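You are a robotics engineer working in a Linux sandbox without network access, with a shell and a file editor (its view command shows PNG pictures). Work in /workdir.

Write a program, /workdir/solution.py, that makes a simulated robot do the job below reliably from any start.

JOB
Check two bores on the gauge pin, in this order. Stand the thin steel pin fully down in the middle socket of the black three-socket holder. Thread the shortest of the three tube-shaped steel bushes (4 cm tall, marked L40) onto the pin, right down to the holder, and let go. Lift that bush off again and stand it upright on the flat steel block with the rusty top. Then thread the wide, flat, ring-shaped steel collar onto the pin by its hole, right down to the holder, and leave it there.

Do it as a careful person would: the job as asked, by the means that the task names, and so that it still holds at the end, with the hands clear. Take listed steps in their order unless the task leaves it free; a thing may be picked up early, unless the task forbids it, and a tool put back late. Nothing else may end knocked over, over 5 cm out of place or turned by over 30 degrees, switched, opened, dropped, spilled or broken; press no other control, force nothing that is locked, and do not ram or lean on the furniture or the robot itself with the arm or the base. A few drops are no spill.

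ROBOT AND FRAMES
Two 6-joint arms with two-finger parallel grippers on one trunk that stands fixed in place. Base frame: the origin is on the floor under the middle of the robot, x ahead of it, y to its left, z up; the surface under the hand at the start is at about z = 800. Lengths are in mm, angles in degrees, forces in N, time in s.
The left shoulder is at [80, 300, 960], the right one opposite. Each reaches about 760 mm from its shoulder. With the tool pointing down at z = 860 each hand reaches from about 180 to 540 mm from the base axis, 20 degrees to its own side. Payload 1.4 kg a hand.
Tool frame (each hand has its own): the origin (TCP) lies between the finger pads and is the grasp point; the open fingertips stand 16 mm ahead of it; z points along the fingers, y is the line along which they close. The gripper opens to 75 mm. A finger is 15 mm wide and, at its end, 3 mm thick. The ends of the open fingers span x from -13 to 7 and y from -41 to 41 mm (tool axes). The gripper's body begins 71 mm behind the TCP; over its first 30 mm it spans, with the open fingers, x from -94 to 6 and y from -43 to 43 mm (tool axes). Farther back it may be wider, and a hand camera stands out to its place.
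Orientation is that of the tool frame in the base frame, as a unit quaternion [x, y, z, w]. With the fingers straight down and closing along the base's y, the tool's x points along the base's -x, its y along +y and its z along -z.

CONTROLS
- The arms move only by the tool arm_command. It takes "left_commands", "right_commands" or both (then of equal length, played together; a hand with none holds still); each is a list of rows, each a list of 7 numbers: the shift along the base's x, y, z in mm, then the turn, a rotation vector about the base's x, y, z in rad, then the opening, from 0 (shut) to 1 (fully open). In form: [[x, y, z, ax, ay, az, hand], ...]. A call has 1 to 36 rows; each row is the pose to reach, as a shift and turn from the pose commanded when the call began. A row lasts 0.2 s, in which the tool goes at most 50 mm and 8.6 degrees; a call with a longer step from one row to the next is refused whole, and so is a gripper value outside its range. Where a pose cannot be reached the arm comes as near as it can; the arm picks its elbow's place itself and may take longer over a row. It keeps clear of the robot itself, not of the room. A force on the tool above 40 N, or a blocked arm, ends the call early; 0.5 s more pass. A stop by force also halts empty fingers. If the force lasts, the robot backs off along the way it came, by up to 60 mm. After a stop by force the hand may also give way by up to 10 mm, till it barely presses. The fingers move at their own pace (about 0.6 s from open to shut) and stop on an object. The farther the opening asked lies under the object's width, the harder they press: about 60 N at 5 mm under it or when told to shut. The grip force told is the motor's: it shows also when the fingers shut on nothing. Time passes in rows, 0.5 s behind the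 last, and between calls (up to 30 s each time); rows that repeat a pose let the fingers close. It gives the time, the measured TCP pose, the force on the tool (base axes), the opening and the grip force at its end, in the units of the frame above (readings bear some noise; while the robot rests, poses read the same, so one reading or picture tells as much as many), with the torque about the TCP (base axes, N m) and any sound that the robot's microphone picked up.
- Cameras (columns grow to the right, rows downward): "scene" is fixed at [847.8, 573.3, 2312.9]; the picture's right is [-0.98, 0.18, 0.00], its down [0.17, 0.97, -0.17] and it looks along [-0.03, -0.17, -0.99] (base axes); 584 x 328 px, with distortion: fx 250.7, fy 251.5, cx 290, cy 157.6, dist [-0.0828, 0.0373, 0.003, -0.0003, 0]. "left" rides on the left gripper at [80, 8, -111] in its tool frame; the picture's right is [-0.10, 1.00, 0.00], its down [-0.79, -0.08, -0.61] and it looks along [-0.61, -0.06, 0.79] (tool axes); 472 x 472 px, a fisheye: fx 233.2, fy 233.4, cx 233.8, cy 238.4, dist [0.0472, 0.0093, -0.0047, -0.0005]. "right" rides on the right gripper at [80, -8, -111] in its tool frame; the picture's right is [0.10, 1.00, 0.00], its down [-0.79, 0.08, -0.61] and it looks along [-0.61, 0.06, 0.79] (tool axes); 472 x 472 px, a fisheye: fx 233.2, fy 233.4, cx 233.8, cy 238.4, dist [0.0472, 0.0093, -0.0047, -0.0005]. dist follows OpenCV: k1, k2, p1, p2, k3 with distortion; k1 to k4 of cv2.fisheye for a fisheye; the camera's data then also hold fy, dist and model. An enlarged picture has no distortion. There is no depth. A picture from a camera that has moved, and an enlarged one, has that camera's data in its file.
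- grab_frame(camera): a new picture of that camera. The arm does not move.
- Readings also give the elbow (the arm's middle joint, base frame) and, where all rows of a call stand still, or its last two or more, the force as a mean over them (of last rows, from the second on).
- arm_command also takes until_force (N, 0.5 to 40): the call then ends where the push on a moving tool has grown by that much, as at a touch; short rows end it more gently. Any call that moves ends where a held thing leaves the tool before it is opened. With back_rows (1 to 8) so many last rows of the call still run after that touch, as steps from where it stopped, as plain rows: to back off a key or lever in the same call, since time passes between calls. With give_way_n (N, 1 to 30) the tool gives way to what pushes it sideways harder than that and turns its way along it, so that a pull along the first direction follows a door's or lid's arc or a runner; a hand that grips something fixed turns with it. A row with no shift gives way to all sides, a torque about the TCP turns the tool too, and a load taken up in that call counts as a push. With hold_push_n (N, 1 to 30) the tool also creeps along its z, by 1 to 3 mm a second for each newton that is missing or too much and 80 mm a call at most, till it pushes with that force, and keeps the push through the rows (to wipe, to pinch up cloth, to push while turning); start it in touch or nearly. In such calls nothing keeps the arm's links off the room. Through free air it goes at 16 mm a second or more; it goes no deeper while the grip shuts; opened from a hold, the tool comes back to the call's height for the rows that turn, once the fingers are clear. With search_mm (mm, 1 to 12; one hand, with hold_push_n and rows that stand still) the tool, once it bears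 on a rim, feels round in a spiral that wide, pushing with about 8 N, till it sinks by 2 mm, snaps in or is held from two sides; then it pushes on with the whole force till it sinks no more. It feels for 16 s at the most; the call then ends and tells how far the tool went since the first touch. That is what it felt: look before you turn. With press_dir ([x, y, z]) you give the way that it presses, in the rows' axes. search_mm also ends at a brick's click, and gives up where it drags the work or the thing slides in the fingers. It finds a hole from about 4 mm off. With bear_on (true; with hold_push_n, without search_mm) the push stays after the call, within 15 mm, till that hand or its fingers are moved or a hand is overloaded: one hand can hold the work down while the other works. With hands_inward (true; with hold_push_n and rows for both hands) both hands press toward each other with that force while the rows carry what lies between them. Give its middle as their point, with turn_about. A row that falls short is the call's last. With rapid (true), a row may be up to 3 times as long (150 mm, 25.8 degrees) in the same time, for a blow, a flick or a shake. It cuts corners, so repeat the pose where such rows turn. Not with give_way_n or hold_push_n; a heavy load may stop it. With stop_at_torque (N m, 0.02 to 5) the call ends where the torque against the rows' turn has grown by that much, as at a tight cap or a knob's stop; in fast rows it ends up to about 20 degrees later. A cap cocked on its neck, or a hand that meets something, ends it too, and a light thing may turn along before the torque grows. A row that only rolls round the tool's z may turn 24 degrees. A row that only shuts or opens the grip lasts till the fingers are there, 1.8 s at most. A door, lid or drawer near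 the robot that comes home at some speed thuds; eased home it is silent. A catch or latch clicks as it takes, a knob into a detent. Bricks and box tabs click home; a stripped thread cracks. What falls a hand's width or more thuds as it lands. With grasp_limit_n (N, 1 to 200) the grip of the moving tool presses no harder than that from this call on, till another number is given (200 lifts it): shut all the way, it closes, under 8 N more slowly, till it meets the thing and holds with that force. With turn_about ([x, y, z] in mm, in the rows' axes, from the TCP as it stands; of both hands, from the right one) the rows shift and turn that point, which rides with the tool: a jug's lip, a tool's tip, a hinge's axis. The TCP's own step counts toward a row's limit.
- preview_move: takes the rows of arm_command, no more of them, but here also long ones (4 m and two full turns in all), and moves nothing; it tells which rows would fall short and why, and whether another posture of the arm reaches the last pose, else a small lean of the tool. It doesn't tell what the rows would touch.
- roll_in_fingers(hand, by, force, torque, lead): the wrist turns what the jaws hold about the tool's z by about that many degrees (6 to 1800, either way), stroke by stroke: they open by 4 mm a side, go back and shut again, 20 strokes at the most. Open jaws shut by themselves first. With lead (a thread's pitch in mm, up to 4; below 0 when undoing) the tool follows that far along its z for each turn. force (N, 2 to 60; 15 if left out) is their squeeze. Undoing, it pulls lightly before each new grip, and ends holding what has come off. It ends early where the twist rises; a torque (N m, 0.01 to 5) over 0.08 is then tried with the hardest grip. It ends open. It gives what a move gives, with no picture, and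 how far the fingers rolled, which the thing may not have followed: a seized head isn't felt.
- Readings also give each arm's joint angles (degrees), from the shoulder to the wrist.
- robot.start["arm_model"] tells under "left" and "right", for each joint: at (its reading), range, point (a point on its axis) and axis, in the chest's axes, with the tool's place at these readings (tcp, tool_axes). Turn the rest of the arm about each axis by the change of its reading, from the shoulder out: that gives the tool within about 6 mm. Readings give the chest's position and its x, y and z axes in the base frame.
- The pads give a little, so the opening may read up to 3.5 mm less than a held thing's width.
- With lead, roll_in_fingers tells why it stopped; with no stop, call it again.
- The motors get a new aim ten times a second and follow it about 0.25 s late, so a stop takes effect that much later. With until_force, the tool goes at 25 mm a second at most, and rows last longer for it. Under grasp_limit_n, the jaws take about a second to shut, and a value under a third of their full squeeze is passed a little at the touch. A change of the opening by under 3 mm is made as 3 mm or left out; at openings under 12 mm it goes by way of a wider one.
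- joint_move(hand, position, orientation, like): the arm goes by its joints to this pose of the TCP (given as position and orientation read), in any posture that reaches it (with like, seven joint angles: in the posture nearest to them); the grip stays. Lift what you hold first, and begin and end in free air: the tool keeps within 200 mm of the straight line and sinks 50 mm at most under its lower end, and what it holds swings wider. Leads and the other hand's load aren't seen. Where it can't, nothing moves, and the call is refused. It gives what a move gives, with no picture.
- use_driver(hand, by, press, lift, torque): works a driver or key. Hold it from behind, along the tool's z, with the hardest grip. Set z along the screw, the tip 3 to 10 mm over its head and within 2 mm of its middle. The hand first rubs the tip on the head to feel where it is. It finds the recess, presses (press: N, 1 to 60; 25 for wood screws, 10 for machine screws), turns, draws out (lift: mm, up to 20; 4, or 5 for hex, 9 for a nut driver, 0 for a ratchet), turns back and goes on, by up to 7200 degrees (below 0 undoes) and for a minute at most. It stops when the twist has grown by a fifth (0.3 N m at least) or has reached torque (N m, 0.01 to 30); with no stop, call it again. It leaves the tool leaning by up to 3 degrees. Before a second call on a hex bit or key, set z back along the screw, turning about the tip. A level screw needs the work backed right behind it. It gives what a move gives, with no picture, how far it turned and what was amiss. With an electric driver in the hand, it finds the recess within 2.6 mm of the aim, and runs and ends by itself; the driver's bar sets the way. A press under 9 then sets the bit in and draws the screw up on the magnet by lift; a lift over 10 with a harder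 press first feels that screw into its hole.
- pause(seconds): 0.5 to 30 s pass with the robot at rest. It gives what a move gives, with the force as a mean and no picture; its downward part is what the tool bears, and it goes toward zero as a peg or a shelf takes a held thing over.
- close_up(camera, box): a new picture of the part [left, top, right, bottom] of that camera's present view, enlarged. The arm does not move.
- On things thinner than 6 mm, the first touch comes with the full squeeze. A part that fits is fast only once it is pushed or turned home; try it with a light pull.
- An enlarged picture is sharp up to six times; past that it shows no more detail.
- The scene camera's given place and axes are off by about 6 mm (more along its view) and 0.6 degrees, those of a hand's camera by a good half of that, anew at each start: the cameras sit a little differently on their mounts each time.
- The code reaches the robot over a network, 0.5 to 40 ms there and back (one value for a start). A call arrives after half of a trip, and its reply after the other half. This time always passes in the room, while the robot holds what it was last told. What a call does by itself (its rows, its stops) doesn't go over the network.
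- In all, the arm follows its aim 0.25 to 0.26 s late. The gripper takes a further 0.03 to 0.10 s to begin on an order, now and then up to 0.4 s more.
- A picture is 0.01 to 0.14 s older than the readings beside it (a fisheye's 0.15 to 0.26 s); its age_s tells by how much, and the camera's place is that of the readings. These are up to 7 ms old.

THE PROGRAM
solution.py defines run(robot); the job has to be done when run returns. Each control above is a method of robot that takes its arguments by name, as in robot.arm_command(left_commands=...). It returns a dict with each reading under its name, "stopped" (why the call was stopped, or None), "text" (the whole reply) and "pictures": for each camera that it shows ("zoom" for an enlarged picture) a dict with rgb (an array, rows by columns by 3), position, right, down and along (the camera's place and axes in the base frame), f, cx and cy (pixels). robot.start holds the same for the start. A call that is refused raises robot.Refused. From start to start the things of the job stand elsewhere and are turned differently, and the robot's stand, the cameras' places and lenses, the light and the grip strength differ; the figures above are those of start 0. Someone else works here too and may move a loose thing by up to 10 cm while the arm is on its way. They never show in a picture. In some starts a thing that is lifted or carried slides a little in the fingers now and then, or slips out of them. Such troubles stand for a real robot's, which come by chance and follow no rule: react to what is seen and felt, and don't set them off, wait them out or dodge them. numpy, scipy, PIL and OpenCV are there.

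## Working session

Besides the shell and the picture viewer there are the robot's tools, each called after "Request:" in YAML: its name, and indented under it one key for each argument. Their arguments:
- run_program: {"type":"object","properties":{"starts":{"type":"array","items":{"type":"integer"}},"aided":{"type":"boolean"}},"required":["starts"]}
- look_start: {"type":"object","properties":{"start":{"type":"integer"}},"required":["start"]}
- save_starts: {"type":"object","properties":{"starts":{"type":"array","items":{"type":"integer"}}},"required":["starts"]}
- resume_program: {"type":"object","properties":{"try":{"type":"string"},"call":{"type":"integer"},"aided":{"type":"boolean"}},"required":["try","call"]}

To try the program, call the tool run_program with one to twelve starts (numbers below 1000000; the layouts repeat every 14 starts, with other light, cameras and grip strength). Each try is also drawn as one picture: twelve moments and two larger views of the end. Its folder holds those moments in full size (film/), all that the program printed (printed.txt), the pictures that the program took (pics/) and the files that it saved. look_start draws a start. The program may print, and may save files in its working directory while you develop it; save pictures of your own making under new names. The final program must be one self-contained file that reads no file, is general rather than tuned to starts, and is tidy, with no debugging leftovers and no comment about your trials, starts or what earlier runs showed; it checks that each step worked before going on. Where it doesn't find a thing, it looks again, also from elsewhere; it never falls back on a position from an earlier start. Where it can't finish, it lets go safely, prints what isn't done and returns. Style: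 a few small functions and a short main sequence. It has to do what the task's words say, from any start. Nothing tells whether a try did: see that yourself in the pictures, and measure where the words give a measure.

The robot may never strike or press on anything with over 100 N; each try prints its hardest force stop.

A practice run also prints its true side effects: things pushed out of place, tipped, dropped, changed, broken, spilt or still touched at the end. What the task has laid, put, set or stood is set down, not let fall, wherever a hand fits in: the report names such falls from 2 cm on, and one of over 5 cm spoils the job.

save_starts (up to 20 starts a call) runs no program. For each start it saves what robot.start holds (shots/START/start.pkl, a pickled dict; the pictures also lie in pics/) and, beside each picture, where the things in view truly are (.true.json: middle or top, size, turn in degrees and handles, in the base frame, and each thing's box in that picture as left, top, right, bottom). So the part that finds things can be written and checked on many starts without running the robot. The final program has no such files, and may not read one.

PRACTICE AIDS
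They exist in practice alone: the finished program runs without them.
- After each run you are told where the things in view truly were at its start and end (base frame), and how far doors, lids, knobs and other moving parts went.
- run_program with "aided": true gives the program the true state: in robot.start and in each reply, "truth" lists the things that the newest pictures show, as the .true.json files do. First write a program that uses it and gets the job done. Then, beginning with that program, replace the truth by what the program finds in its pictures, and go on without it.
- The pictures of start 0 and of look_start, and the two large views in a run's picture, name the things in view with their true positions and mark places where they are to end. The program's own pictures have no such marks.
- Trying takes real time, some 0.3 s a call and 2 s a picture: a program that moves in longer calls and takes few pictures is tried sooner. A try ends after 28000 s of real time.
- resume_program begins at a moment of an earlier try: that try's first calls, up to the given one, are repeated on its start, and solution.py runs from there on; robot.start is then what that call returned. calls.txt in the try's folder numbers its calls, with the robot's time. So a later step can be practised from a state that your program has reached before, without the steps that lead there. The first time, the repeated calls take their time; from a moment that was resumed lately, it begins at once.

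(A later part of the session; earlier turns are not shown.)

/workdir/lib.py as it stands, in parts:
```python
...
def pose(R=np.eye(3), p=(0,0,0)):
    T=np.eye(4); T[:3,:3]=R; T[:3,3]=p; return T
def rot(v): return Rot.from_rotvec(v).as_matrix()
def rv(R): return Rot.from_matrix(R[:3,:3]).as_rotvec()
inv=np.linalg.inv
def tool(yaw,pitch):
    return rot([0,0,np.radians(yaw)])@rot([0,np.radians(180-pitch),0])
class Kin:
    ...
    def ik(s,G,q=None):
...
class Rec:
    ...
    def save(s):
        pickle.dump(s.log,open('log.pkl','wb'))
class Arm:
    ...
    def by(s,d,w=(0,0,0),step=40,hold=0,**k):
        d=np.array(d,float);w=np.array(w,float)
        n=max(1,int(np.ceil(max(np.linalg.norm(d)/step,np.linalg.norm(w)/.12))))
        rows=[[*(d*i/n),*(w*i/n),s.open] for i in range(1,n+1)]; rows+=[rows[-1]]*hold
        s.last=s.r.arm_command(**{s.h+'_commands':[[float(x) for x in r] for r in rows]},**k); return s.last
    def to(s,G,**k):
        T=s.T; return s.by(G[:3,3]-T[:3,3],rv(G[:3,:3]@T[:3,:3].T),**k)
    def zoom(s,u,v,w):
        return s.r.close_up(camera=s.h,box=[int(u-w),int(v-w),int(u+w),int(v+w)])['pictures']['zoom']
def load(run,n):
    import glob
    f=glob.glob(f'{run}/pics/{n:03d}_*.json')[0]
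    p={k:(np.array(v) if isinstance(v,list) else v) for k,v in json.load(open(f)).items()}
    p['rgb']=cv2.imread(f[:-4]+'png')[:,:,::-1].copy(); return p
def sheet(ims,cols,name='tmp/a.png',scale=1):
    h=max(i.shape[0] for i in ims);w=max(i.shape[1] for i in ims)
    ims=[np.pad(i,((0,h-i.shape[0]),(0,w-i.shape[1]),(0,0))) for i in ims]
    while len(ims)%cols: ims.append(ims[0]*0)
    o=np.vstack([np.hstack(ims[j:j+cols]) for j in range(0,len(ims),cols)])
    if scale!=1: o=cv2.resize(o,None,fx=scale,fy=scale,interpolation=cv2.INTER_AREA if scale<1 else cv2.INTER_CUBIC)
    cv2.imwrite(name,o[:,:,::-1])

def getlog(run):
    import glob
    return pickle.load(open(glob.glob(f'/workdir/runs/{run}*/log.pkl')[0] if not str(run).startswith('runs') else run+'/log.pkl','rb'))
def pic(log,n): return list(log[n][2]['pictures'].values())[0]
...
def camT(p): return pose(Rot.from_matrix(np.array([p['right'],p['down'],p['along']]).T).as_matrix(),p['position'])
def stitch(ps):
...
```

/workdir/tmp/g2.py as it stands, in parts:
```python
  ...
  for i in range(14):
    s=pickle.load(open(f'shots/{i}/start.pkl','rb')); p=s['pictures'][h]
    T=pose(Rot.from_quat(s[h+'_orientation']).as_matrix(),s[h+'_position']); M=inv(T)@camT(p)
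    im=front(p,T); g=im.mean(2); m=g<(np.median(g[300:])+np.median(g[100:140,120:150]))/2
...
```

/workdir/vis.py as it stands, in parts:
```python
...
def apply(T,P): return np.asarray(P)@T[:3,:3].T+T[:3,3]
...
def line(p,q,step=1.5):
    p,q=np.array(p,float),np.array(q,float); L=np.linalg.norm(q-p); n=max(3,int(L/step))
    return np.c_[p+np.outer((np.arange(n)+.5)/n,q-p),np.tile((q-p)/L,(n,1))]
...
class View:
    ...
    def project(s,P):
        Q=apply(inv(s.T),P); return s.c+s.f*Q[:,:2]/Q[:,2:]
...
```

```bash
cd /workdir; cat > tmp/t1.py <<'E'
import sys; sys.path.insert(0,'/workdir')
from vis import *
ims=[]
for s in [14,16,18,19,21,22,24,25,26]:
    L=getlog(f'010_start{s}')
    for n in (2,3):
        ims.append(pic(L,n)['rgb'][100:400])
sheet(ims,4,'tmp/a.png',.8)
E
python tmp/t1.py
```

```text
(no output)
```

View /workdir/tmp/a.png

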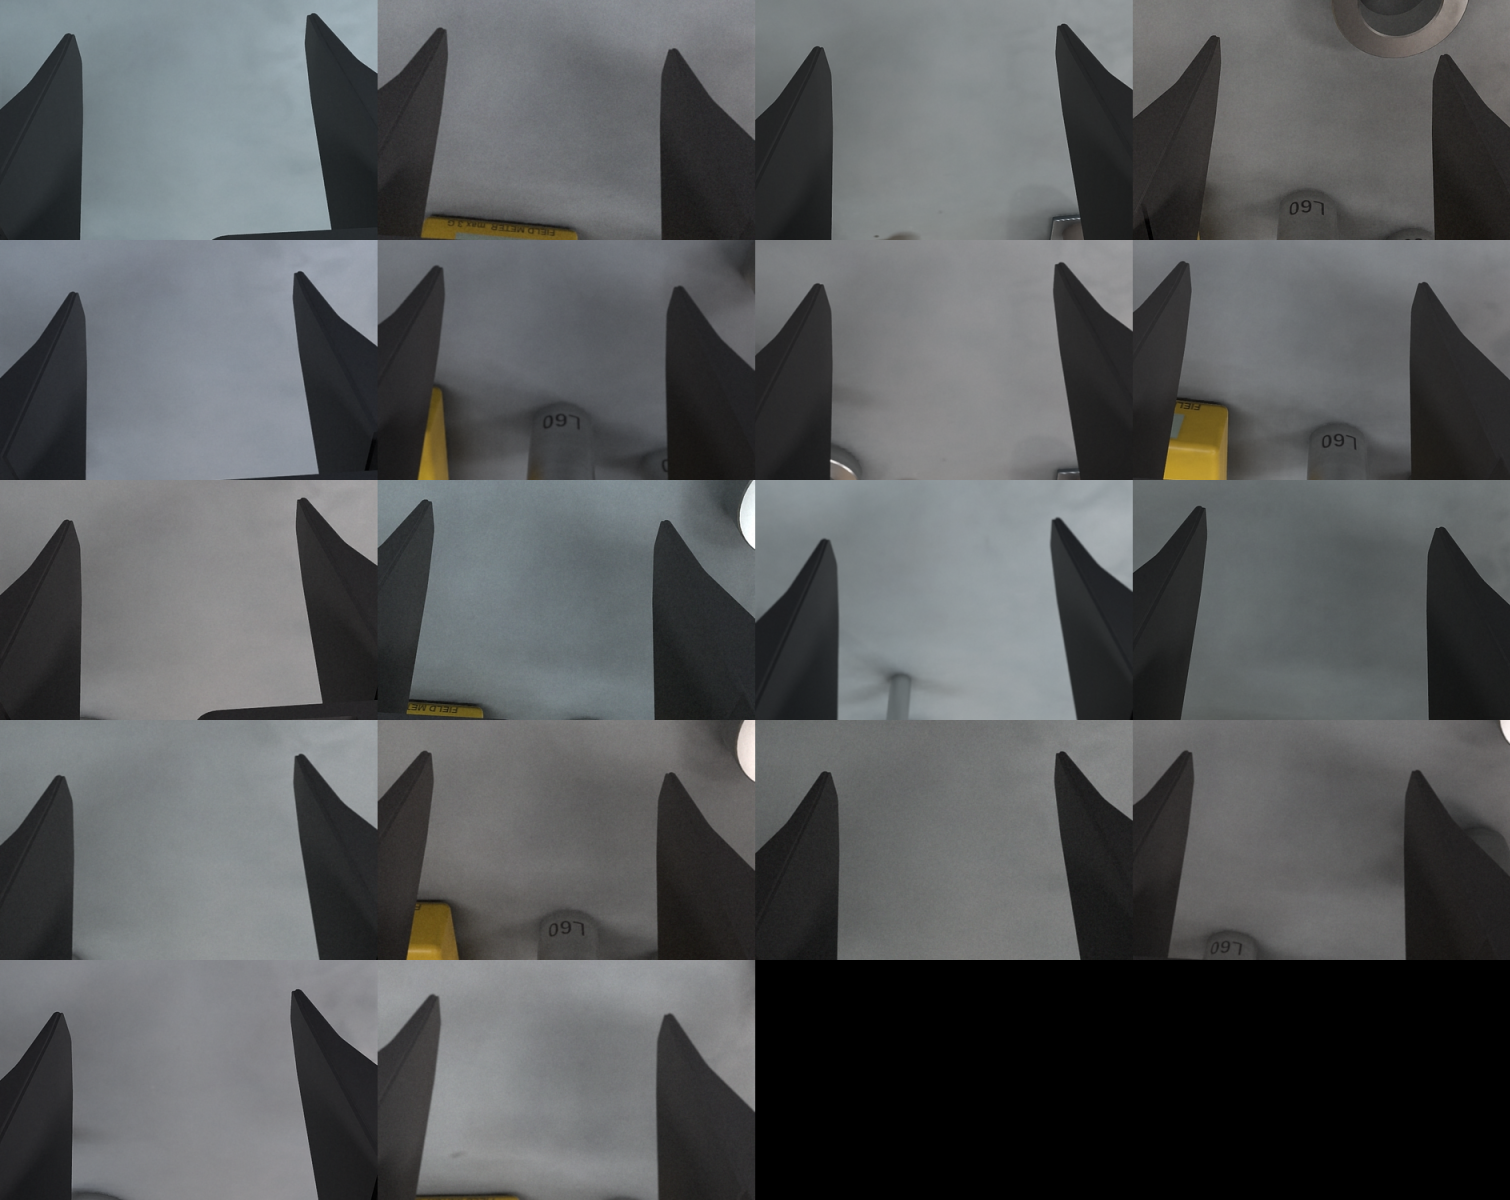

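```bash
cd /workdir; cat > tmp/t2.py <<'E'
import sys; sys.path.insert(0,'/workdir')
from vis import *
import matplotlib; matplotlib.use('Agg'); import matplotlib.pyplot as plt
fig,ax=plt.subplots(1,2,figsize=(16,9))
data=[]
for s in [14,16,18,19,21,22,24,25,26]:
    L=getlog(f'010_start{s}'); st=L[0][2]
    for n,h in ((2,'left'),(3,'right')):
        T=pose(Rot.from_quat(st[h+'_orientation']).as_matrix(),st[h+'_position'])
        M=inv(T)@camT(st['pictures'][h])
        p=pic(L,n)
        print(s,h,M[:3,3],M[:3,2],round(p['f'],1),round(p['cx'],1),round(p['cy'],1),st[h+'_gripper_width'],L[1][2][h+'_gripper_width'],round(st['pictures'][h]['f'],1))
E
python tmp/t2.py
```

```text
Traceback (most recent call last):
  File "/workdir/tmp/t2.py", line 3, in <module>
    import matplotlib; matplotlib.use('Agg'); import matplotlib.pyplot as plt
    ^^^^^^^^^^^^^^^^^
ModuleNotFoundError: No module named 'matplotlib'
```

```bash
cd /workdir; sed -i '/matplotlib/d;/plt\./d' tmp/t2.py; python tmp/t2.py
```

```text
14 left [  81.46    7.36 -110.48] [-0.61 -0.06  0.79] 555.4 229.4 216.9 75.0 75.0 233.2
14 right [  80.55   -8.4  -110.03] [-0.61  0.06  0.79] 555.4 229.4 216.9 75.0 75.0 233.2
16 left [  80.78    8.01 -111.33] [-0.61 -0.06  0.79] 555.4 229.4 216.9 75.0 75.0 233.2
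16 right [  80.31   -7.15 -109.94] [-0.61  0.06  0.79] 555.4 229.4 216.9 75.0 75.0 233.2
18 left [  80.69    7.53 -111.46] [-0.61 -0.06  0.79] 555.4 229.4 216.9 75.1 75.1 233.2
18 right [  81.08   -7.62 -109.63] [-0.61  0.06  0.79] 555.4 229.4 216.9 75.1 75.1 233.2
19 left [  80.14    7.34 -111.09] [-0.61 -0.06  0.79] 555.4 229.4 216.9 75.1 75.1 233.2
19 right [  80.86   -8.01 -109.95] [-0.61  0.06  0.79] 555.4 229.4 216.9 75.1 75.1 233.2
21 left [  80.91    8.52 -110.83] [-0.61 -0.06  0.79] 555.4 229.4 216.9 75.0 75.0 233.2
21 right [  80.26   -7.94 -109.87] [-0.61  0.06  0.79] 555.4 229.4 216.9 75.0 75.0 233.2
22 left [  80.13    7.96 -111.31] [-0.61 -0.06  0.79] 555.4 229.4 216.9 75.0 75.0 233.2
22 right [  79.44   -8.17 -109.52] [-0.61  0.06  0.79] 555.4 229.4 216.9 75.0 75.0 233.2
24 left [  79.78    7.99 -111.14] [-0.61 -0.06  0.79] 555.4 229.4 216.9 74.9 74.9 233.2
24 right [  79.63   -8.58 -109.61] [-0.61  0.06  0.79] 555.4 229.4 216.9 74.9 74.9 233.2
25 left [  80.82    8.42 -111.47] [-0.61 -0.06  0.79] 555.4 229.4 216.9 75.0 75.0 233.2
25 right [  80.22   -7.14 -109.69] [-0.61  0.06  0.79] 555.4 229.4 216.9 75.0 75.0 233.2
26 left [  80.41    7.33 -111.44] [-0.61 -0.06  0.79] 555.4 229.4 216.9 75.0 75.0 233.2
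26 right [  80.43   -8.14 -109.64] [-0.61  0.06  0.79] 555.4 229.4 216.9 75.0 75.0 233.2
```

```bash
cd /workdir; cat > tmp/t2.py <<'E'
import sys; sys.path.insert(0,'/workdir')
from vis import *
from scipy.ndimage import label
data=[]
im=np.full((900,1600,3),255,np.uint8)
Ms={'left':[], 'right':[]}
for s in [14,16,18,19,21,22,24,25,26]:
    L=getlog(f'010_start{s}'); st=L[1][2]
    for n,h in ((2,'left'),(3,'right')):
        T=pose(Rot.from_quat(st[h+'_orientation']).as_matrix(),st[h+'_position'])
        p=pic(L,n); M=inv(T)@camT(p); Ms[h].append(M)
        print(s,h,M[:3,3],np.degrees(rv(M)))
        data.append((s,h,p))
M0={h:pose(Rot.from_matrix([m[:3,:3] for m in Ms[h]]).mean().as_matrix(),np.mean([m[:3,3] for m in Ms[h]],0)) for h in Ms}
print(M0)
pickle.dump((data,M0),open('tmp/fing.pkl','wb'))
rng=np.random.default_rng(0)
for s,h,p in data:
    g=cv2.GaussianBlur(p['rgb'].mean(2),(0,0),1); M=M0[h]
    bg=np.median(g[100:300,150:320]); fg=np.median(g[280:330,40:70]); m=g<(bg+fg)/2
    col=tuple(int(c) for c in rng.integers(0,200,3))
    for side,(u0) in ((-1,50),(1,430)):
        lab,_=label(m[:340]); k=lab==lab[300,u0]
        for v in range(340):
            u=np.nonzero(k[v])[0]
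            if not len(u): continue
            ui,uo=(u.max()+.5,u.min()-.5) if side<0 else (u.min()-.5,u.max()+.5)
            d=M[:3,:3]@[(ui-p['cx'])/p['f'],(v-p['cy'])/p['f'],1]; P=M[:3,3]+d*(side*37.5-M[1,3])/d[1]
            cv2.circle(im,(int(600+8*P[0]),int(600+8*P[2])),1,col,-1)
            if 0<uo<471:
                d=M[:3,:3]@[(uo-p['cx'])/p['f'],(v-p['cy'])/p['f'],1]; P=M[:3,3]+d*(6.5-M[0,3])/d[0]
                cv2.circle(im,(int(900+8*side*P[1]),int(600+8*P[2])),1,col,-1)
for z in range(-70,40,10): cv2.line(im,(0,600+8*z),(1600,600+8*z),(200,200,200)); cv2.putText(im,str(z),(0,600+8*z),0,.5,(0,0,0))
for x in range(-70,40,10): cv2.line(im,(600+8*x,0),(600+8*x,900),(200,200,200)); cv2.putText(im,str(x),(600+8*x,890),0,.5,(0,0,0))
for x in range(30,80,10): cv2.line(im,(900+8*x,0),(900+8*x,900),(200,200,200)); cv2.putText(im,str(x),(900+8*x,870),0,.5,(0,0,0))
cv2.imwrite('tmp/a.png',im)
E
python tmp/t2.py
```

```text
14 left [  81.21    7.8  -110.49] [-28.33 -31.4   91.85]
14 right [  80.57   -8.44 -110.03] [-30.52 -27.74  81.1 ]
16 left [  80.86    8.39 -111.21] [-28.43 -31.44  91.67]
16 right [  80.31   -7.15 -109.84] [-30.49 -27.73  80.93]
18 left [  80.63    7.71 -111.35] [-28.37 -31.39  91.8 ]
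18 right [  81.08   -7.62 -109.63] [-30.46 -27.75  81.04]
19 left [  80.18    7.43 -111.25] [-28.33 -31.38  91.83]
19 right [  80.88   -7.85 -109.95] [-30.44 -27.76  81.13]
21 left [  80.63    8.1  -110.68] [-28.41 -31.33  91.84]
21 right [  80.34   -8.1  -109.87] [-30.57 -27.68  81.14]
22 left [  79.68    8.22 -111.48] [-28.42 -31.33  91.85]
22 right [  79.44   -8.07 -109.52] [-30.6  -27.59  81.15]
24 left [  80.01    8.   -111.1 ] [-28.52 -31.27  91.81]
24 right [  79.63   -8.58 -109.61] [-30.7  -27.59  81.16]
25 left [  81.08    8.49 -111.54] [-28.3  -31.4   91.83]
25 right [  80.12   -7.04 -109.69] [-30.42 -27.69  81.13]
26 left [  80.06    7.61 -111.59] [-28.37 -31.4   91.78]
26 right [  80.53   -8.24 -109.54] [-30.5  -27.67  81.  ]
{'left': array([[  -0.1 ,   -0.79,   -0.61,   80.48],
       [   1.  ,   -0.08,   -0.06,    7.97],
       [   0.  ,   -0.61,    0.79, -111.19],
       [   0.  ,    0.  ,    0.  ,    1.  ]]), 'right': array([[   0.1 ,   -0.79,   -0.61,   80.32],
       [   1.  ,    0.08,    0.06,   -7.9 ],
       [   0.  ,   -0.61,    0.79, -109.74],
       [   0.  ,    0.  ,    0.  ,    1.  ]])}
```

View /workdir/tmp/a.png

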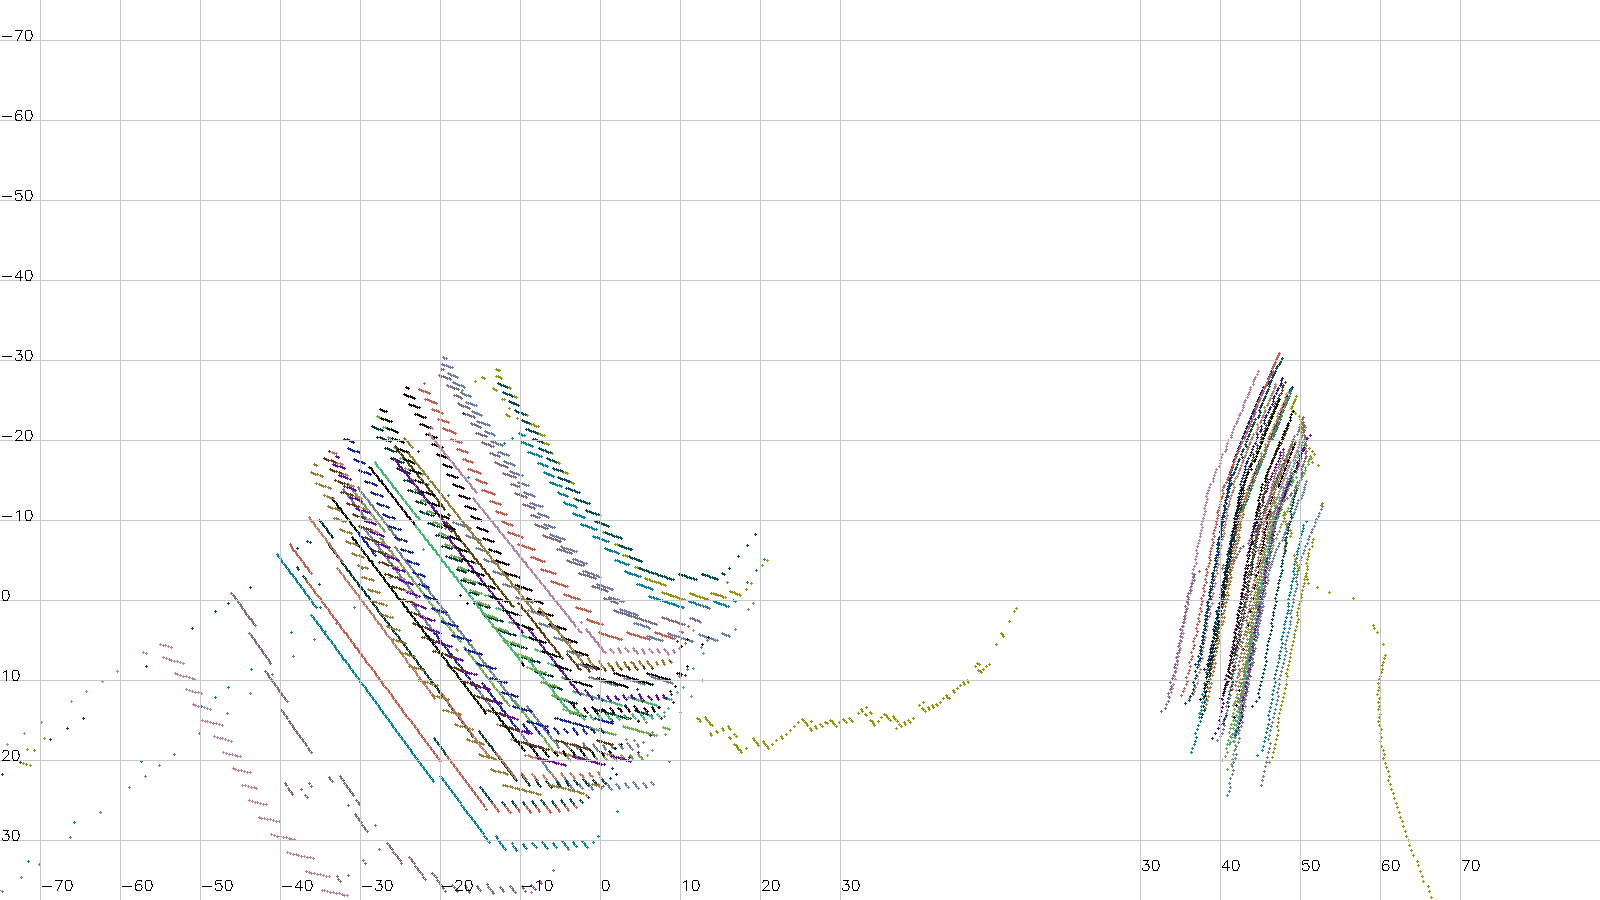

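```bash
cd /workdir; cat > tmp/t3.py <<'E'
import sys; sys.path.insert(0,'/workdir')
from vis import *
from scipy.ndimage import label
from scipy.optimize import least_squares
data,M0=pickle.load(open('tmp/fing.pkl','rb'))
C=[]
for s,h,p in data:
    g=cv2.GaussianBlur(p['rgb'].mean(2),(0,0),.8)
    bg=np.median(g[100:300,150:320]); fg=np.median(g[280:330,40:70]); m=g<(bg+fg)/2
    gr=np.abs(np.gradient(g,axis=1)); pts=[]
    for side,u0 in ((-1,50),(1,430)):
        lab,_=label(m[:330]); k=lab==lab[300,u0]
        for v in range(100,330,2):
            u=np.nonzero(k[v])[0]
            if len(u)<9: continue
            for uu in (u.min(),u.max()):
                if 5<uu<465:
                    w=gr[v,uu-3:uu+4]**2; pts.append([(w@np.arange(uu-3,uu+4))/w.sum(),v])
    C.append(np.array(pts))
def knots(a):
    return np.array([[6.5,a[0],-32],[6.5,a[1],a[2]],[6.5,a[3],16],[6.5,37.5,16],[a[4],37.5,16],[a[5],37.5,-25]])
def res(x):
    K=knots(x[:6]); out=[]
    for i,((s,h,p),c) in enumerate(zip(data,C)):
        d=x[6+6*i:12+6*i]; M=pose(rot(d[3:])@M0[h][:3,:3],M0[h][:3,3]+d[:3])
        D=[]
        for sg in (-1,1):
            Q=apply(inv(M),K*[1,sg,1]); uv=[p['cx'],p['cy']]+p['f']*Q[:,:2]/Q[:,2:]
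            for a,b in zip(uv[:-1],uv[1:]):
                t=np.clip((c-a)@(b-a)/((b-a)@(b-a)),0,1); e=c-a-t[:,None]*(b-a)
                D.append(np.linalg.norm(e,axis=1)*np.sign(e@[(b-a)[1],-(b-a)[0]]))
        D=np.array(D); out+= [D[np.abs(D).argmin(0),np.arange(len(c))]/1.0, d/[3,3,3,.006,.006,.006]*.5]
    return np.concatenate(out)
x=np.r_[51,43,-8,40,-6,-33,np.zeros(6*len(data))]
from scipy.sparse import lil_matrix
S=lil_matrix((len(res(x)),len(x))); S[:,:6]=1; o=0
for i,c in enumerate(C): S[o:o+len(c)+6,6+6*i:12+6*i]=1; o+=len(c)+6
for fs in (5,1,.5):
    r=least_squares(res,x,loss='cauchy',f_scale=fs,jac_sparsity=S,x_scale=np.r_[np.ones(6),np.tile([1,1,1,.01,.01,.01],len(data))],max_nfev=60); x=r.x
    print(x[:6],np.median(abs(r.fun)))
D=x[6:].reshape(-1,6)*[1,1,1,57.3,57.3,57.3]; print(D); print(D.mean(0),D.std(0)); print(D[::2].mean(0),D[1::2].mean(0))
E
time python tmp/t3.py
```

```text
[ 52.43  44.08  -8.14  40.06  -6.76 -35.35] 0.6244396368154416
[ 52.63  44.33  -8.8   40.13  -6.58 -35.89] 0.38115834709546476
[ 52.7   44.45  -9.3   40.11  -6.54 -36.24] 0.3208067552302222
[[-3.38 -1.17  2.18  0.53 -0.96  0.15]
 [ 2.01  0.67 -3.08 -0.08 -0.07 -0.25]
 [-2.98 -0.79  3.77 -0.28  0.07  0.31]
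 [ 3.36 -1.94 -3.19  0.63  0.25  0.93]
 [ 3.97  0.33 -4.59 -0.09  0.34  0.52]
 [-1.25  0.45  1.4  -0.26 -0.17 -0.05]
 [-2.28 -0.07  2.5   0.02 -0.19  0.07]
 [-0.72  1.58 -0.27 -0.77 -0.45 -0.7 ]
 [-0.63 -0.04 -1.49 -0.09 -0.6   0.44]
 [-1.65  1.43  0.34 -1.22 -0.72 -0.49]
 [ 2.82 -0.07 -1.06 -0.27  0.86  0.44]
 [-0.99 -0.26  0.8   0.27 -0.13  0.17]
 [-0.6   0.42  2.75 -0.37  0.68 -0.1 ]
 [-1.42  1.43  3.05 -0.59  0.41 -0.97]
 [ 0.85 -0.44 -0.09  0.18  0.41  0.23]
 [ 3.28  0.9  -3.96 -1.04  0.16 -0.86]
 [-0.71  0.36  1.67 -0.8   0.32  0.05]
 [ 1.63  0.55 -0.97 -0.73  0.5  -0.53]]
[ 0.07  0.19 -0.01 -0.27  0.04 -0.04] [2.21 0.89 2.45 0.5  0.48 0.5 ]
[-0.33 -0.16  0.63 -0.13  0.1   0.23] [ 0.47  0.54 -0.65 -0.42 -0.02 -0.31]
real	0m34.566s
user	0m30.359s
sys	0m0.132s
```

```bash
cd /workdir; cat > tmp/t4.py <<'E'
import sys; sys.path.insert(0,'/workdir')
from vis import *
S={}
for run in [f'010_start{s}' for s in [14,16,18,19,21,22,24,25,26]]:
    L=getlog(run); ps=[pic(L,i) for i,l in enumerate(L) if l[0]=='close_up' and l[1]['camera']=='scene']
    S[int(run[9:])]=stitch(ps)
for s in (1,3):
    import glob
    fs=sorted(glob.glob(f'runs/004_start{s}/pics/*zoom*.json')); print(len(fs))
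pickle.dump(S,open('tmp/scenes.pkl','wb'))
ims=[]
for s,p in S.items():
    v=View(p); X,Y=np.meshgrid(np.arange(760,270,-1.),np.arange(430,-430,-1.),indexing='ij')
    uv=v.project(np.c_[X.ravel(),Y.ravel(),np.full(X.size,800)]).reshape(*X.shape,2).astype(np.float32)
    ims.append(cv2.remap(p['rgb'],uv,None,cv2.INTER_LINEAR)); print(s,p['position'],p['f'],p['rgb'].shape)
sheet(ims[:6],2)
E
time python tmp/t4.py
```

```text
6
3
14 [ 761.3  750.9 2263.1] 1420.9 (757, 584, 3)
16 [ 594.7  621.  2247.8] 1453.7 (916, 775, 3)
18 [ 802.   620.4 2297. ] 1418.4 (755, 584, 3)
19 [ 680.8  307.4 2284.5] 1449.0 (498, 859, 3)
21 [ 714.5  222.3 2310.5] 1472.1 (985, 760, 3)
22 [ 481.8  153.1 2247.5] 1272.8 (759, 914, 3)
24 [1458.4 1411.5 1360.7] 1467.3 (331, 779, 3)
25 [ 576.7  272.2 2306.4] 1475.9 (553, 902, 3)
26 [ 843.8  671.3 2305.1] 1401.8 (733, 584, 3)
real	0m3.103s
user	0m2.237s
sys	0m0.330s
```

View /workdir/tmp/a.png

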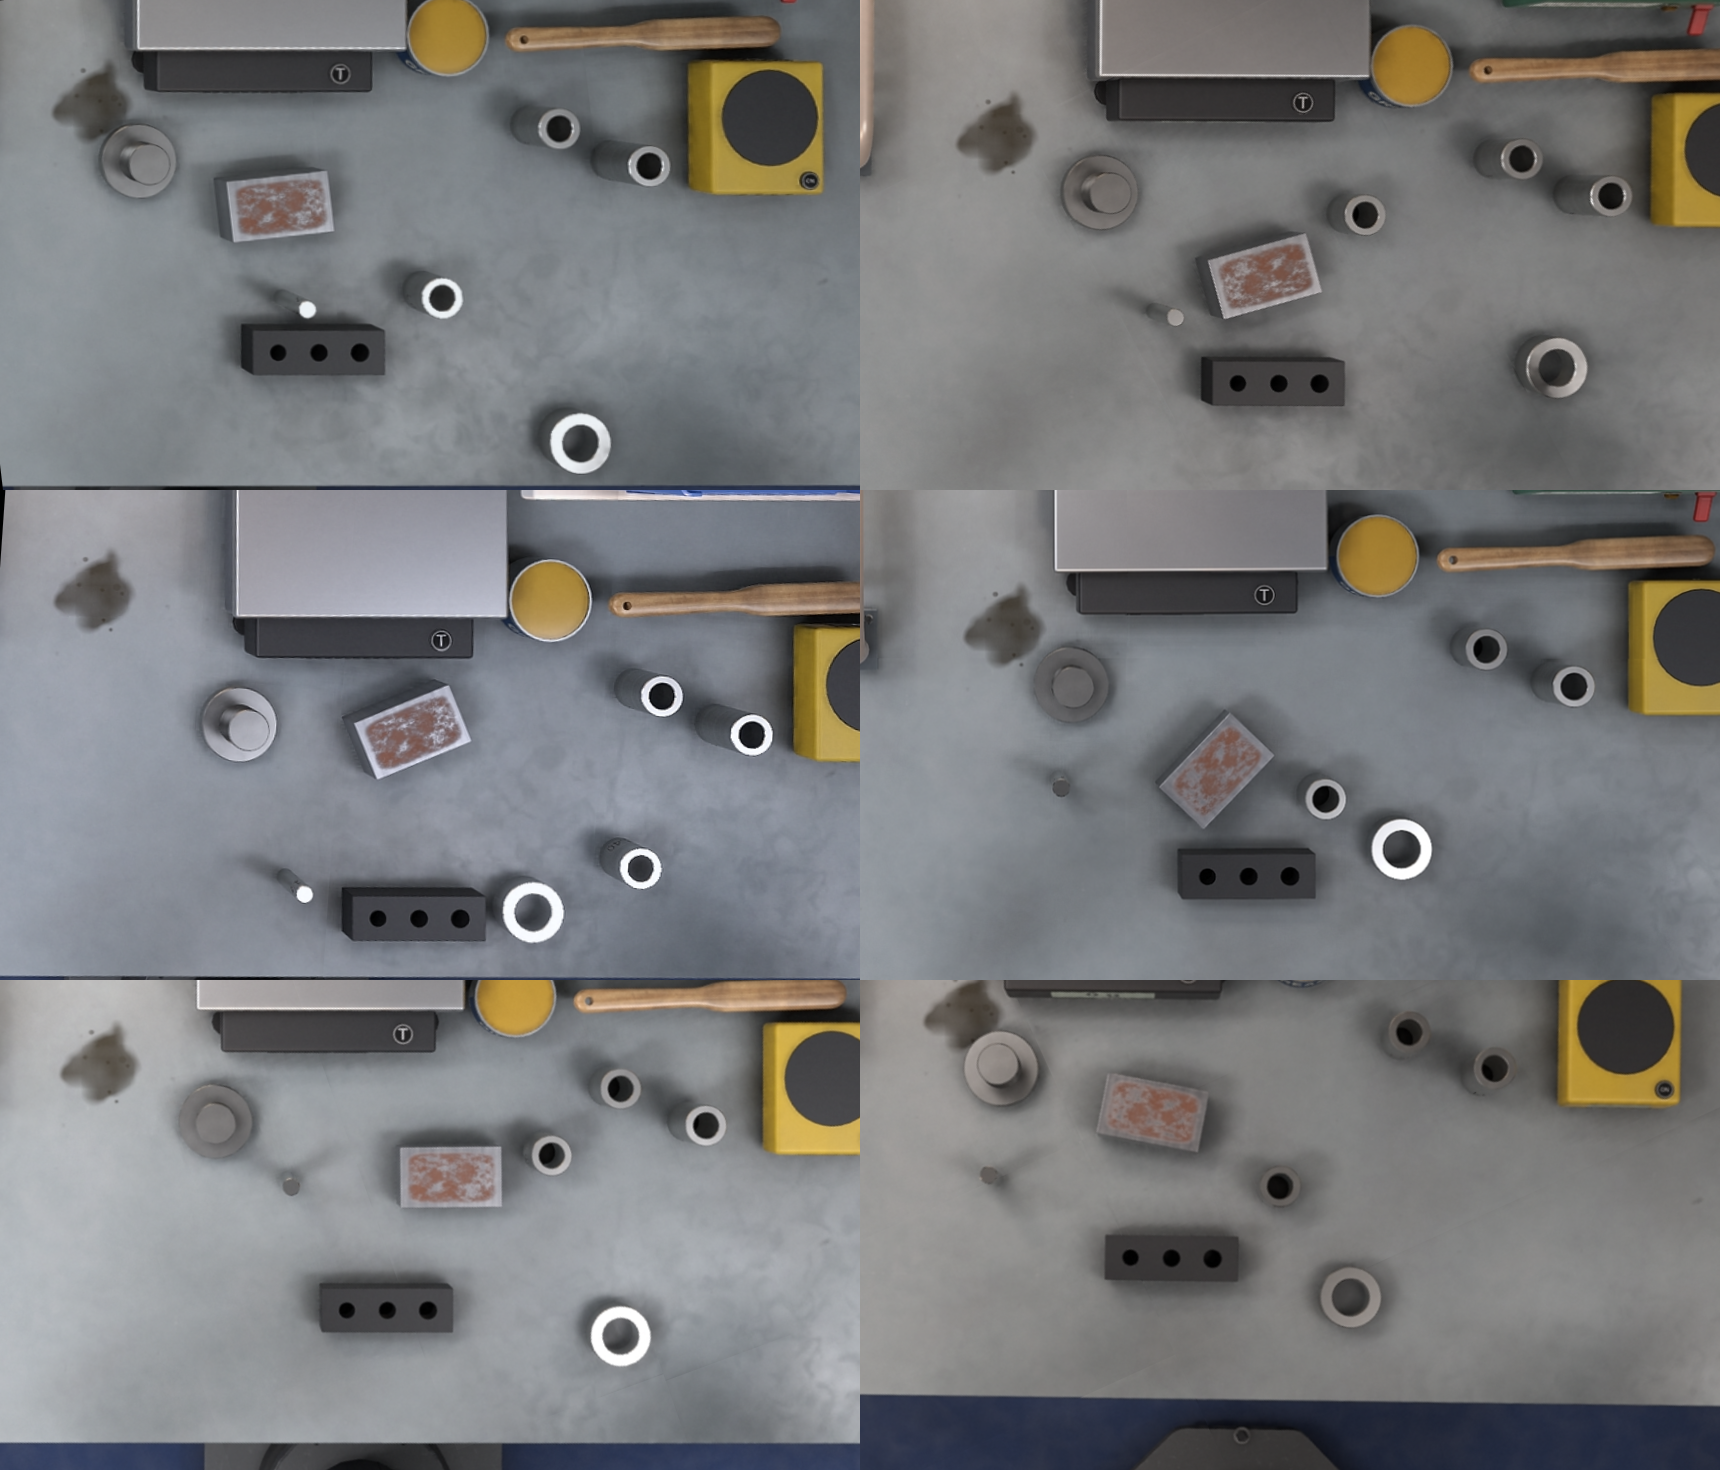

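```bash
cd /workdir; cat > tmp/t5.py <<'E'
import sys; sys.path.insert(0,'/workdir')
from vis import *
S=pickle.load(open('tmp/scenes.pkl','rb'))
for i in range(14):
    st=pickle.load(open(f'shots/{i}/start.pkl','rb')); p=st['pictures']['scene']; print(i,p['position'],p['along'],round(p['f']),p['rgb'].shape)
ims=[S[24]['rgb'],S[25]['rgb']]
for s in (24,25,19):
    L=getlog(f'010_start{s}'); ims.append(pic(L,len(L)-1)['rgb'])
sheet([ims[0],ims[1],np.hstack(ims[2:4]),ims[4]],2)
E
time python tmp/t5.py
```

```text
0 [ 847.8  573.3 2312.9] [-0.03 -0.17 -0.99] 251 (328, 584, 3)
1 [ 698.3  500.8 2286.8] [ 0.06 -0.12 -0.99] 381 (328, 584, 3)
2 [ 628.9  779.1 2195.9] [ 0.13 -0.38 -0.92] 377 (328, 584, 3)
3 [ 891.7  671.7 2251.1] [-0.01 -0.21 -0.98] 296 (328, 584, 3)
4 [ 368.7  149.  2251.5] [ 0.23  0.04 -0.97] 233 (328, 584, 3)
5 [ 371.1  168.2 2212.1] [ 0.22  0.05 -0.97] 233 (328, 584, 3)
6 [ 736.8  670.2 2225.1] [ 0.07 -0.26 -0.96] 385 (328, 584, 3)
7 [ 437.9  226.6 2255.3] [ 0.19  0.01 -0.98] 247 (328, 584, 3)
8 [ 772.6  313.5 2312.4] [ 0.03  0.01 -1.  ] 247 (328, 584, 3)
9 [ 601.4  711.3 2261.8] [ 0.17 -0.3  -0.94] 346 (328, 584, 3)
10 [ 447.6  322.2 2274. ] [ 0.18 -0.05 -0.98] 316 (328, 584, 3)
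11 [ 333.2  338.8 2237.2] [ 0.27 -0.08 -0.96] 338 (328, 584, 3)
12 [ 738.   357.2 2343.6] [ 0.01 -0.03 -1.  ] 226 (328, 584, 3)
13 [ 745.5  606.  2267.7] [ 0.06 -0.22 -0.97] 384 (328, 584, 3)
real	0m1.563s
user	0m0.838s
sys	0m0.123s
```

View /workdir/tmp/a.png

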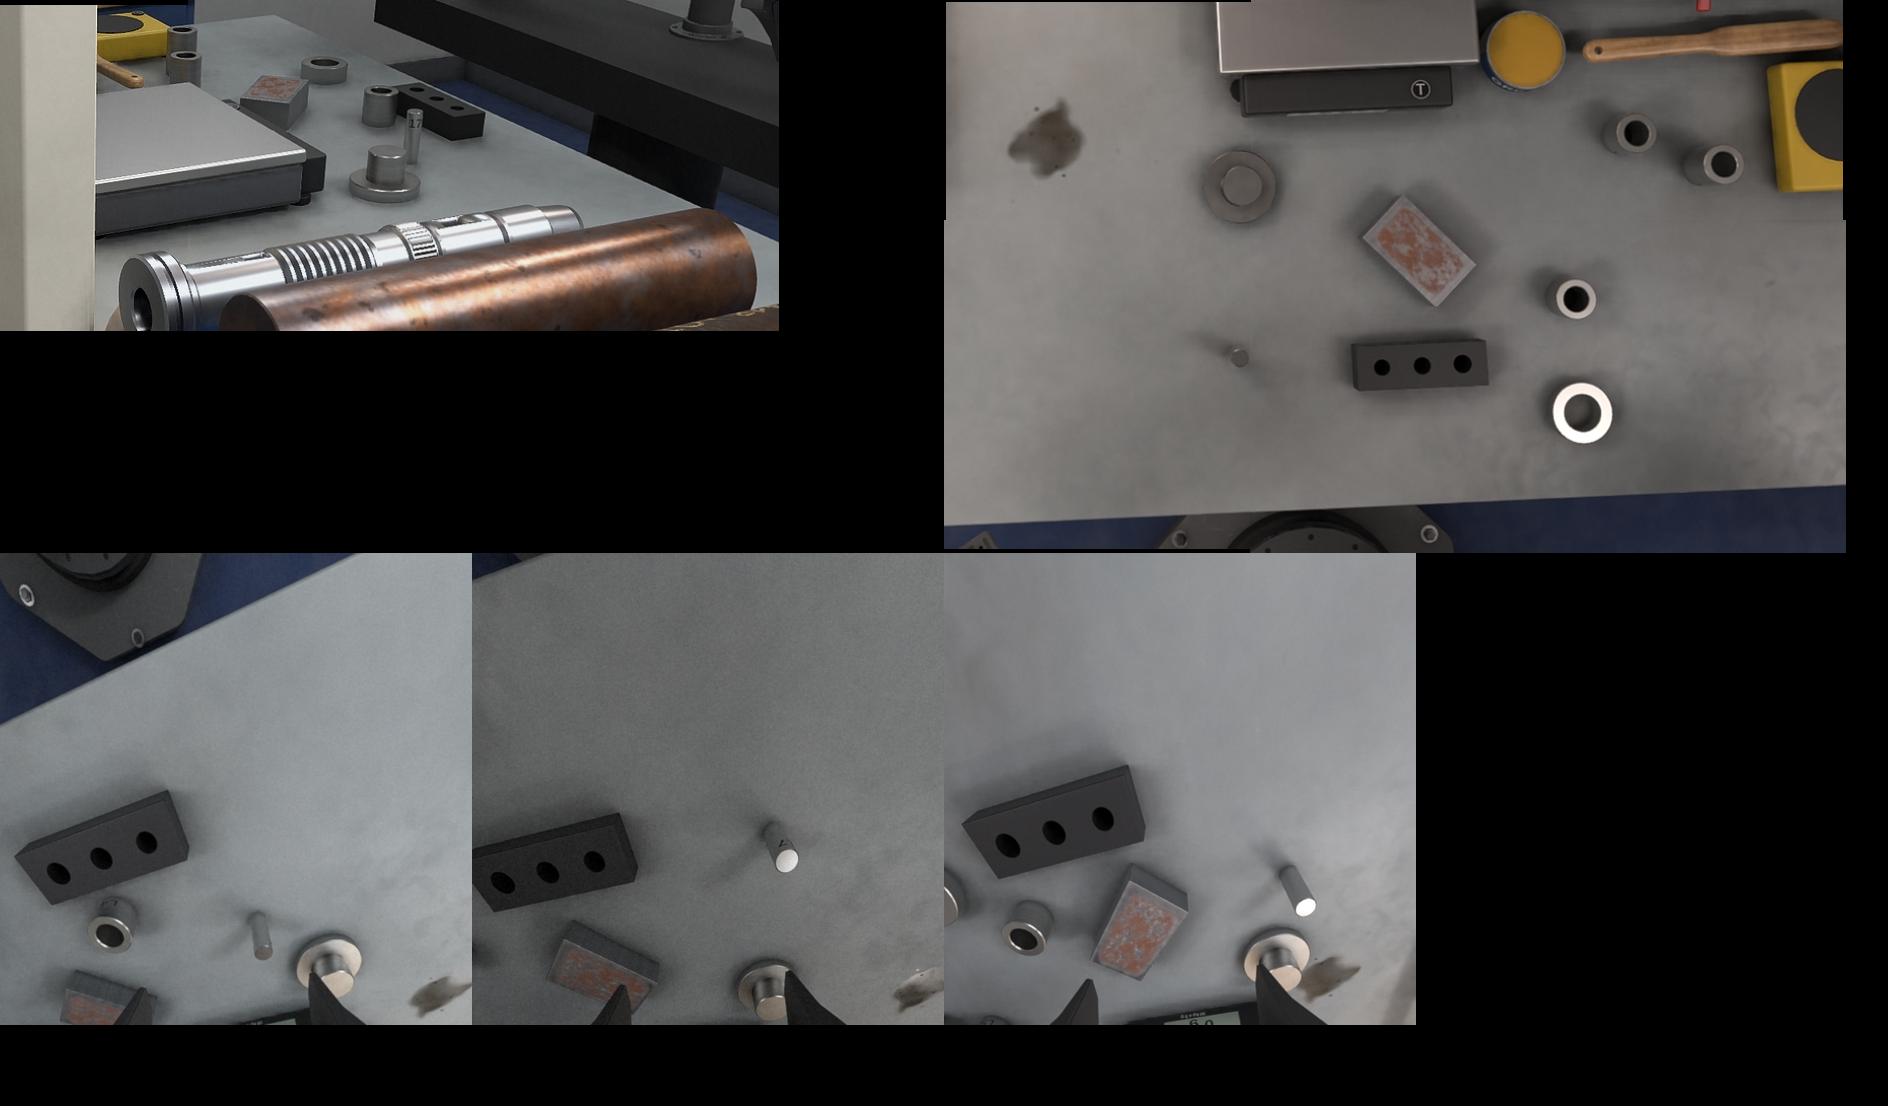

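```bash
cd /workdir; python - <<'E'
from lib import *
st=pickle.load(open('shots/0/start.pkl','rb'))
for h in ('left','right'):
    m=st['arm_model'][h]; print(m['range'],m['at']); print(np.array(m['point']),np.array(m['axis']))
    K=Kin(st,h); s=1 if h=='left' else -1
    for y in (100,40,0):
      for p in (65,75):
        q,e=K.ik(pose(tool(0,p),[490,s*y,1210])); print(h,y,p,np.degrees(q),e)
E
cat > solution.py <<'E'
import sys; sys.path.insert(0,'/workdir')
from lib import *
def run(robot):
    R=Rec(robot); A={h:Arm(R,h) for h in ('left','right')}
    for h,s in (('left',1),('right',-1)):
        A[h].by([0,0,80]); A[h].to(pose(tool(s*10,10),[330,s*400,1000]),hold=1); A[h].zoom(236,245,90)
    for h,s in (('right',-1),('left',1)):
        A[h].to(pose(tool(0,68),[490,s*50,1210]),hold=2)
        for v in (65,170):
            for u in (125,236,347): A[h].zoom(u,v,62)
        A[h].to(pose(tool(s*10,10),[330,s*400,1000]))
    R.save()
E
```

```text
[[-148.0, 173.0], [-88.0, 118.0], [0.0, 0.0], [2.0, 175.0], [-88.0, 88.0], [2.0, 178.0], [-118.0, 118.0]] [0.01, 26.72, 0.0, 93.08, 59.62, 89.6, -0.28]
[[ 60.  300.  -40.9]
 [ 80.  300.    0. ]
 [ 80.  300.    0. ]
 [198.7 299.9 235.8]
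 [441.1 299.9 166.1]
 [481.4 299.9  92.5]
 [442.2 299.7  56.8]] [[ 0.    0.   -1.  ]
 [ 0.    1.    0.  ]
 [ 0.    0.    0.  ]
 [ 0.    1.    0.  ]
 [ 0.    1.    0.  ]
 [ 1.   -0.    0.01]
 [-0.01  0.01  1.  ]]
left 100 65 [ 33.88  14.16  55.78  49.35 120.37  15.82] 0.20493836503619864
left 100 75 [ 35.46   4.58  76.89  26.74 124.09  10.45] 0.004731264441453701
left 40 65 [ 41.11  27.21  35.96  58.53 126.58  20.22] 0.2800727467075353
left 40 75 [ 42.8   13.99  65.2   30.87 131.02  13.48] 0.012610537941748793
left 0 65 [ 45.2   36.26  22.17  63.92 129.95  22.4 ] 8.079093796010225
left 0 75 [ 46.9   22.03  53.85  35.52 134.85  15.45] 0.046490568402553695
[[-148.0, 173.0], [-88.0, 118.0], [0.0, 0.0], [2.0, 175.0], [-88.0, 88.0], [2.0, 178.0], [-118.0, 118.0]] [-0.23, 26.75, 0.0, 93.26, 59.81, 89.64, -0.23]
[[  60.  -300.   -40.9]
 [  80.  -300.1    0. ]
 [  80.  -300.1    0. ]
 [ 198.8 -300.5  235.8]
 [ 441.  -301.5  165.2]
 [ 480.7 -301.7   91.3]
 [ 441.3 -301.3   55.9]] [[ 0.    0.    1.  ]
 [ 0.    1.    0.  ]
 [ 0.    0.    0.  ]
 [ 0.    1.    0.  ]
 [ 0.    1.    0.  ]
 [-1.    0.   -0.  ]
 [ 0.    0.01 -1.  ]]
right 100 65 [ 33.89  14.13  55.83  49.33 120.37  15.81] 0.21365633597107977
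right 100 75 [ 35.47   4.55  76.93  26.72 124.1   10.44] 0.005243774657005429
right 40 65 [ 41.12  27.15  36.07  58.48 126.59  20.21] 0.280415192368512
right 40 75 [ 42.81  13.96  65.25  30.85 131.03  13.47] 0.010968696520033417
right 0 65 [ 45.21  36.32  22.04  63.99 129.96  22.39] 7.952582993262178
right 0 75 [ 46.91  22.    53.92  35.49 134.86  15.45] 0.048743200098070365
```

Request:
run_program:
  starts: [28]

```text
start 28: the program ran to its end; ended at 17 s after 22 calls; force stops 0; side effects: none; picture: runs/011_start28/film.png
truly, at the start (base frame, mm): gauge pin middle [478.0, 142.0, 830.0], turned 94.0 degrees; middle pin socket top [430.0, 118.0, 806.0], turned -90.0 degrees; steel bush middle [485.0, 2.0, 820.0], turned -141.0 degrees; front middle pallet nest top [1473.0, 865.0, 820.0], turned -90.0 degrees; flat steel block middle [573.0, 157.0, 817.0], turned 96.0 degrees; steel collar middle [339.0, -143.0, 811.0], turned 75.0 degrees; pin holder middle [430.0, 118.0, 815.0], turned -90.0 degrees; field meter on key middle [599.0, -355.0, 841.0], slid to -0.0 (shut 0.0, open 2.0); flanged stub middle [615.0, 288.0, 822.0], turned -90.0 degrees; steel bush middle [615.0, -187.0, 830.0], turned -84.0 degrees; field meter middle [650.0, -317.0, 821.0], turned -90.0 degrees; steel bush middle [650.0, -107.0, 825.0], turned -92.0 degrees; wire brush middle [740.0, -202.0, 820.0], turned -88.0 degrees; tare key middle [703.0, 106.0, 850.0], slid to -0.0 (shut 0.0, open 2.0); demagnetiser switch middle [789.0, -344.0, 836.0], turned to -22.0 degrees (shut -22.0, open 22.0); height gauge middle [590.0, -670.0, 1047.0], turned -90.0 degrees
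truly, at the end (base frame, mm): gauge pin middle [478.0, 142.0, 830.0], turned 94.0 degrees; middle pin socket top [430.0, 118.0, 806.0], turned -90.0 degrees; steel bush middle [485.0, 2.0, 820.0], turned -141.0 degrees; front middle pallet nest top [1473.0, 865.0, 820.0], turned -90.0 degrees; flat steel block middle [573.0, 157.0, 817.0], turned 96.0 degrees; steel collar middle [339.0, -143.0, 811.0], turned 75.0 degrees; field meter on key middle [599.0, -355.0, 841.0], slid to -0.0 (shut 0.0, open 2.0); gauge zero button middle [531.0, -652.0, 1093.0], slid to -0.0 (shut 0.0, open 4.0); pin holder middle [430.0, 118.0, 815.0], turned -90.0 degrees; flanged stub middle [615.0, 288.0, 822.0], turned -90.0 degrees; gauge probe middle [565.0, -670.0, 1055.0], slid to 0.0 (shut 0.0, open 105.0); gauge on button middle [531.0, -688.0, 1093.0], slid to -0.0 (shut 0.0, open 4.0); field meter middle [650.0, -317.0, 821.0], turned -90.0 degrees; height gauge middle [590.0, -670.0, 1047.0], turned -90.0 degrees; steel bush middle [615.0, -187.0, 830.0], turned -84.0 degrees; gauge lever middle [510.0, -724.0, 1157.0], turned to 0.0 degrees (shut 0.0, open 70.0)
truly, parts that move: field meter on key slides from 0 (shut) to 2 (open) mm: -0 at the start, -0 to -0 on the way, -0 at the end; tare key slides from 0 (shut) to 2 (open) mm: -0 at the start, -0 to -0 on the way, -0 at the end; demagnetiser switch turns from -22 (shut) to 22 (open) degrees: -22 at the start, -22 to -22 on the way, -22 at the end; gauge probe slides from 0 (shut) to 105 (open) mm: 0 at the start, 0 to 0 on the way, 0 at the end; gauge zero button slides from 0 (shut) to 4 (open) mm: -0 at the start, -0 to -0 on the way, -0 at the end; gauge on button slides from 0 (shut) to 4 (open) mm: -0 at the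 start, -0 to -0 on the way, -0 at the end; gauge lever turns from 0 (shut) to 70 (open) degrees: 0 at the start, 0 to 0 on the way, 0 at the end
```

```bash
cd /workdir; cat > tmp/t6.py <<'E'
import sys; sys.path.insert(0,'/workdir')
from vis import *
def plan_view(ps,f=750):
    eye=ps[0]['position']; R=np.array([[0,-1,0],[-1,0,0],[0,0,-1.]]).T
    k=f/(eye[2]-800); c=np.array([(460-eye[1])*k,(780-eye[0])*k]); size=(int(920*k),int(540*k))
    K=lambda f,c: np.array([[f,0,c[0]],[0,f,c[1]],[0,0,1]])
    out=np.zeros((size[1],size[0],3),np.uint8)
    for p in ps:
        H=K(f,c)@R.T@camT(p)[:3,:3]@inv(K(p['f'],(p['cx'],p['cy'])))
        cv2.warpPerspective(p['rgb'],H,size,out,borderMode=cv2.BORDER_TRANSPARENT)
    return dict(rgb=out,position=eye,right=R[:,0],down=R[:,1],along=R[:,2],f=f,cx=c[0],cy=c[1])
if __name__=='__main__':
    L=getlog('011_start28'); ims=[]
    for h in ('right','left'):
        ps=[pic(L,i) for i,l in enumerate(L) if l[0]=='close_up' and l[1]['camera']==h][1:]
        print([round(p['f']) for p in ps],ps[0]['position'])
        ims.append(plan_view(ps)['rgb'])
    sheet(ims,1)
E
python tmp/t6.py
```

```text
[245, 484, 248, 613, 785, 600] [ 354.4  -57.7 1173.3]
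[245, 484, 248, 613, 785, 600] [ 362.4   63.1 1178.6]
```

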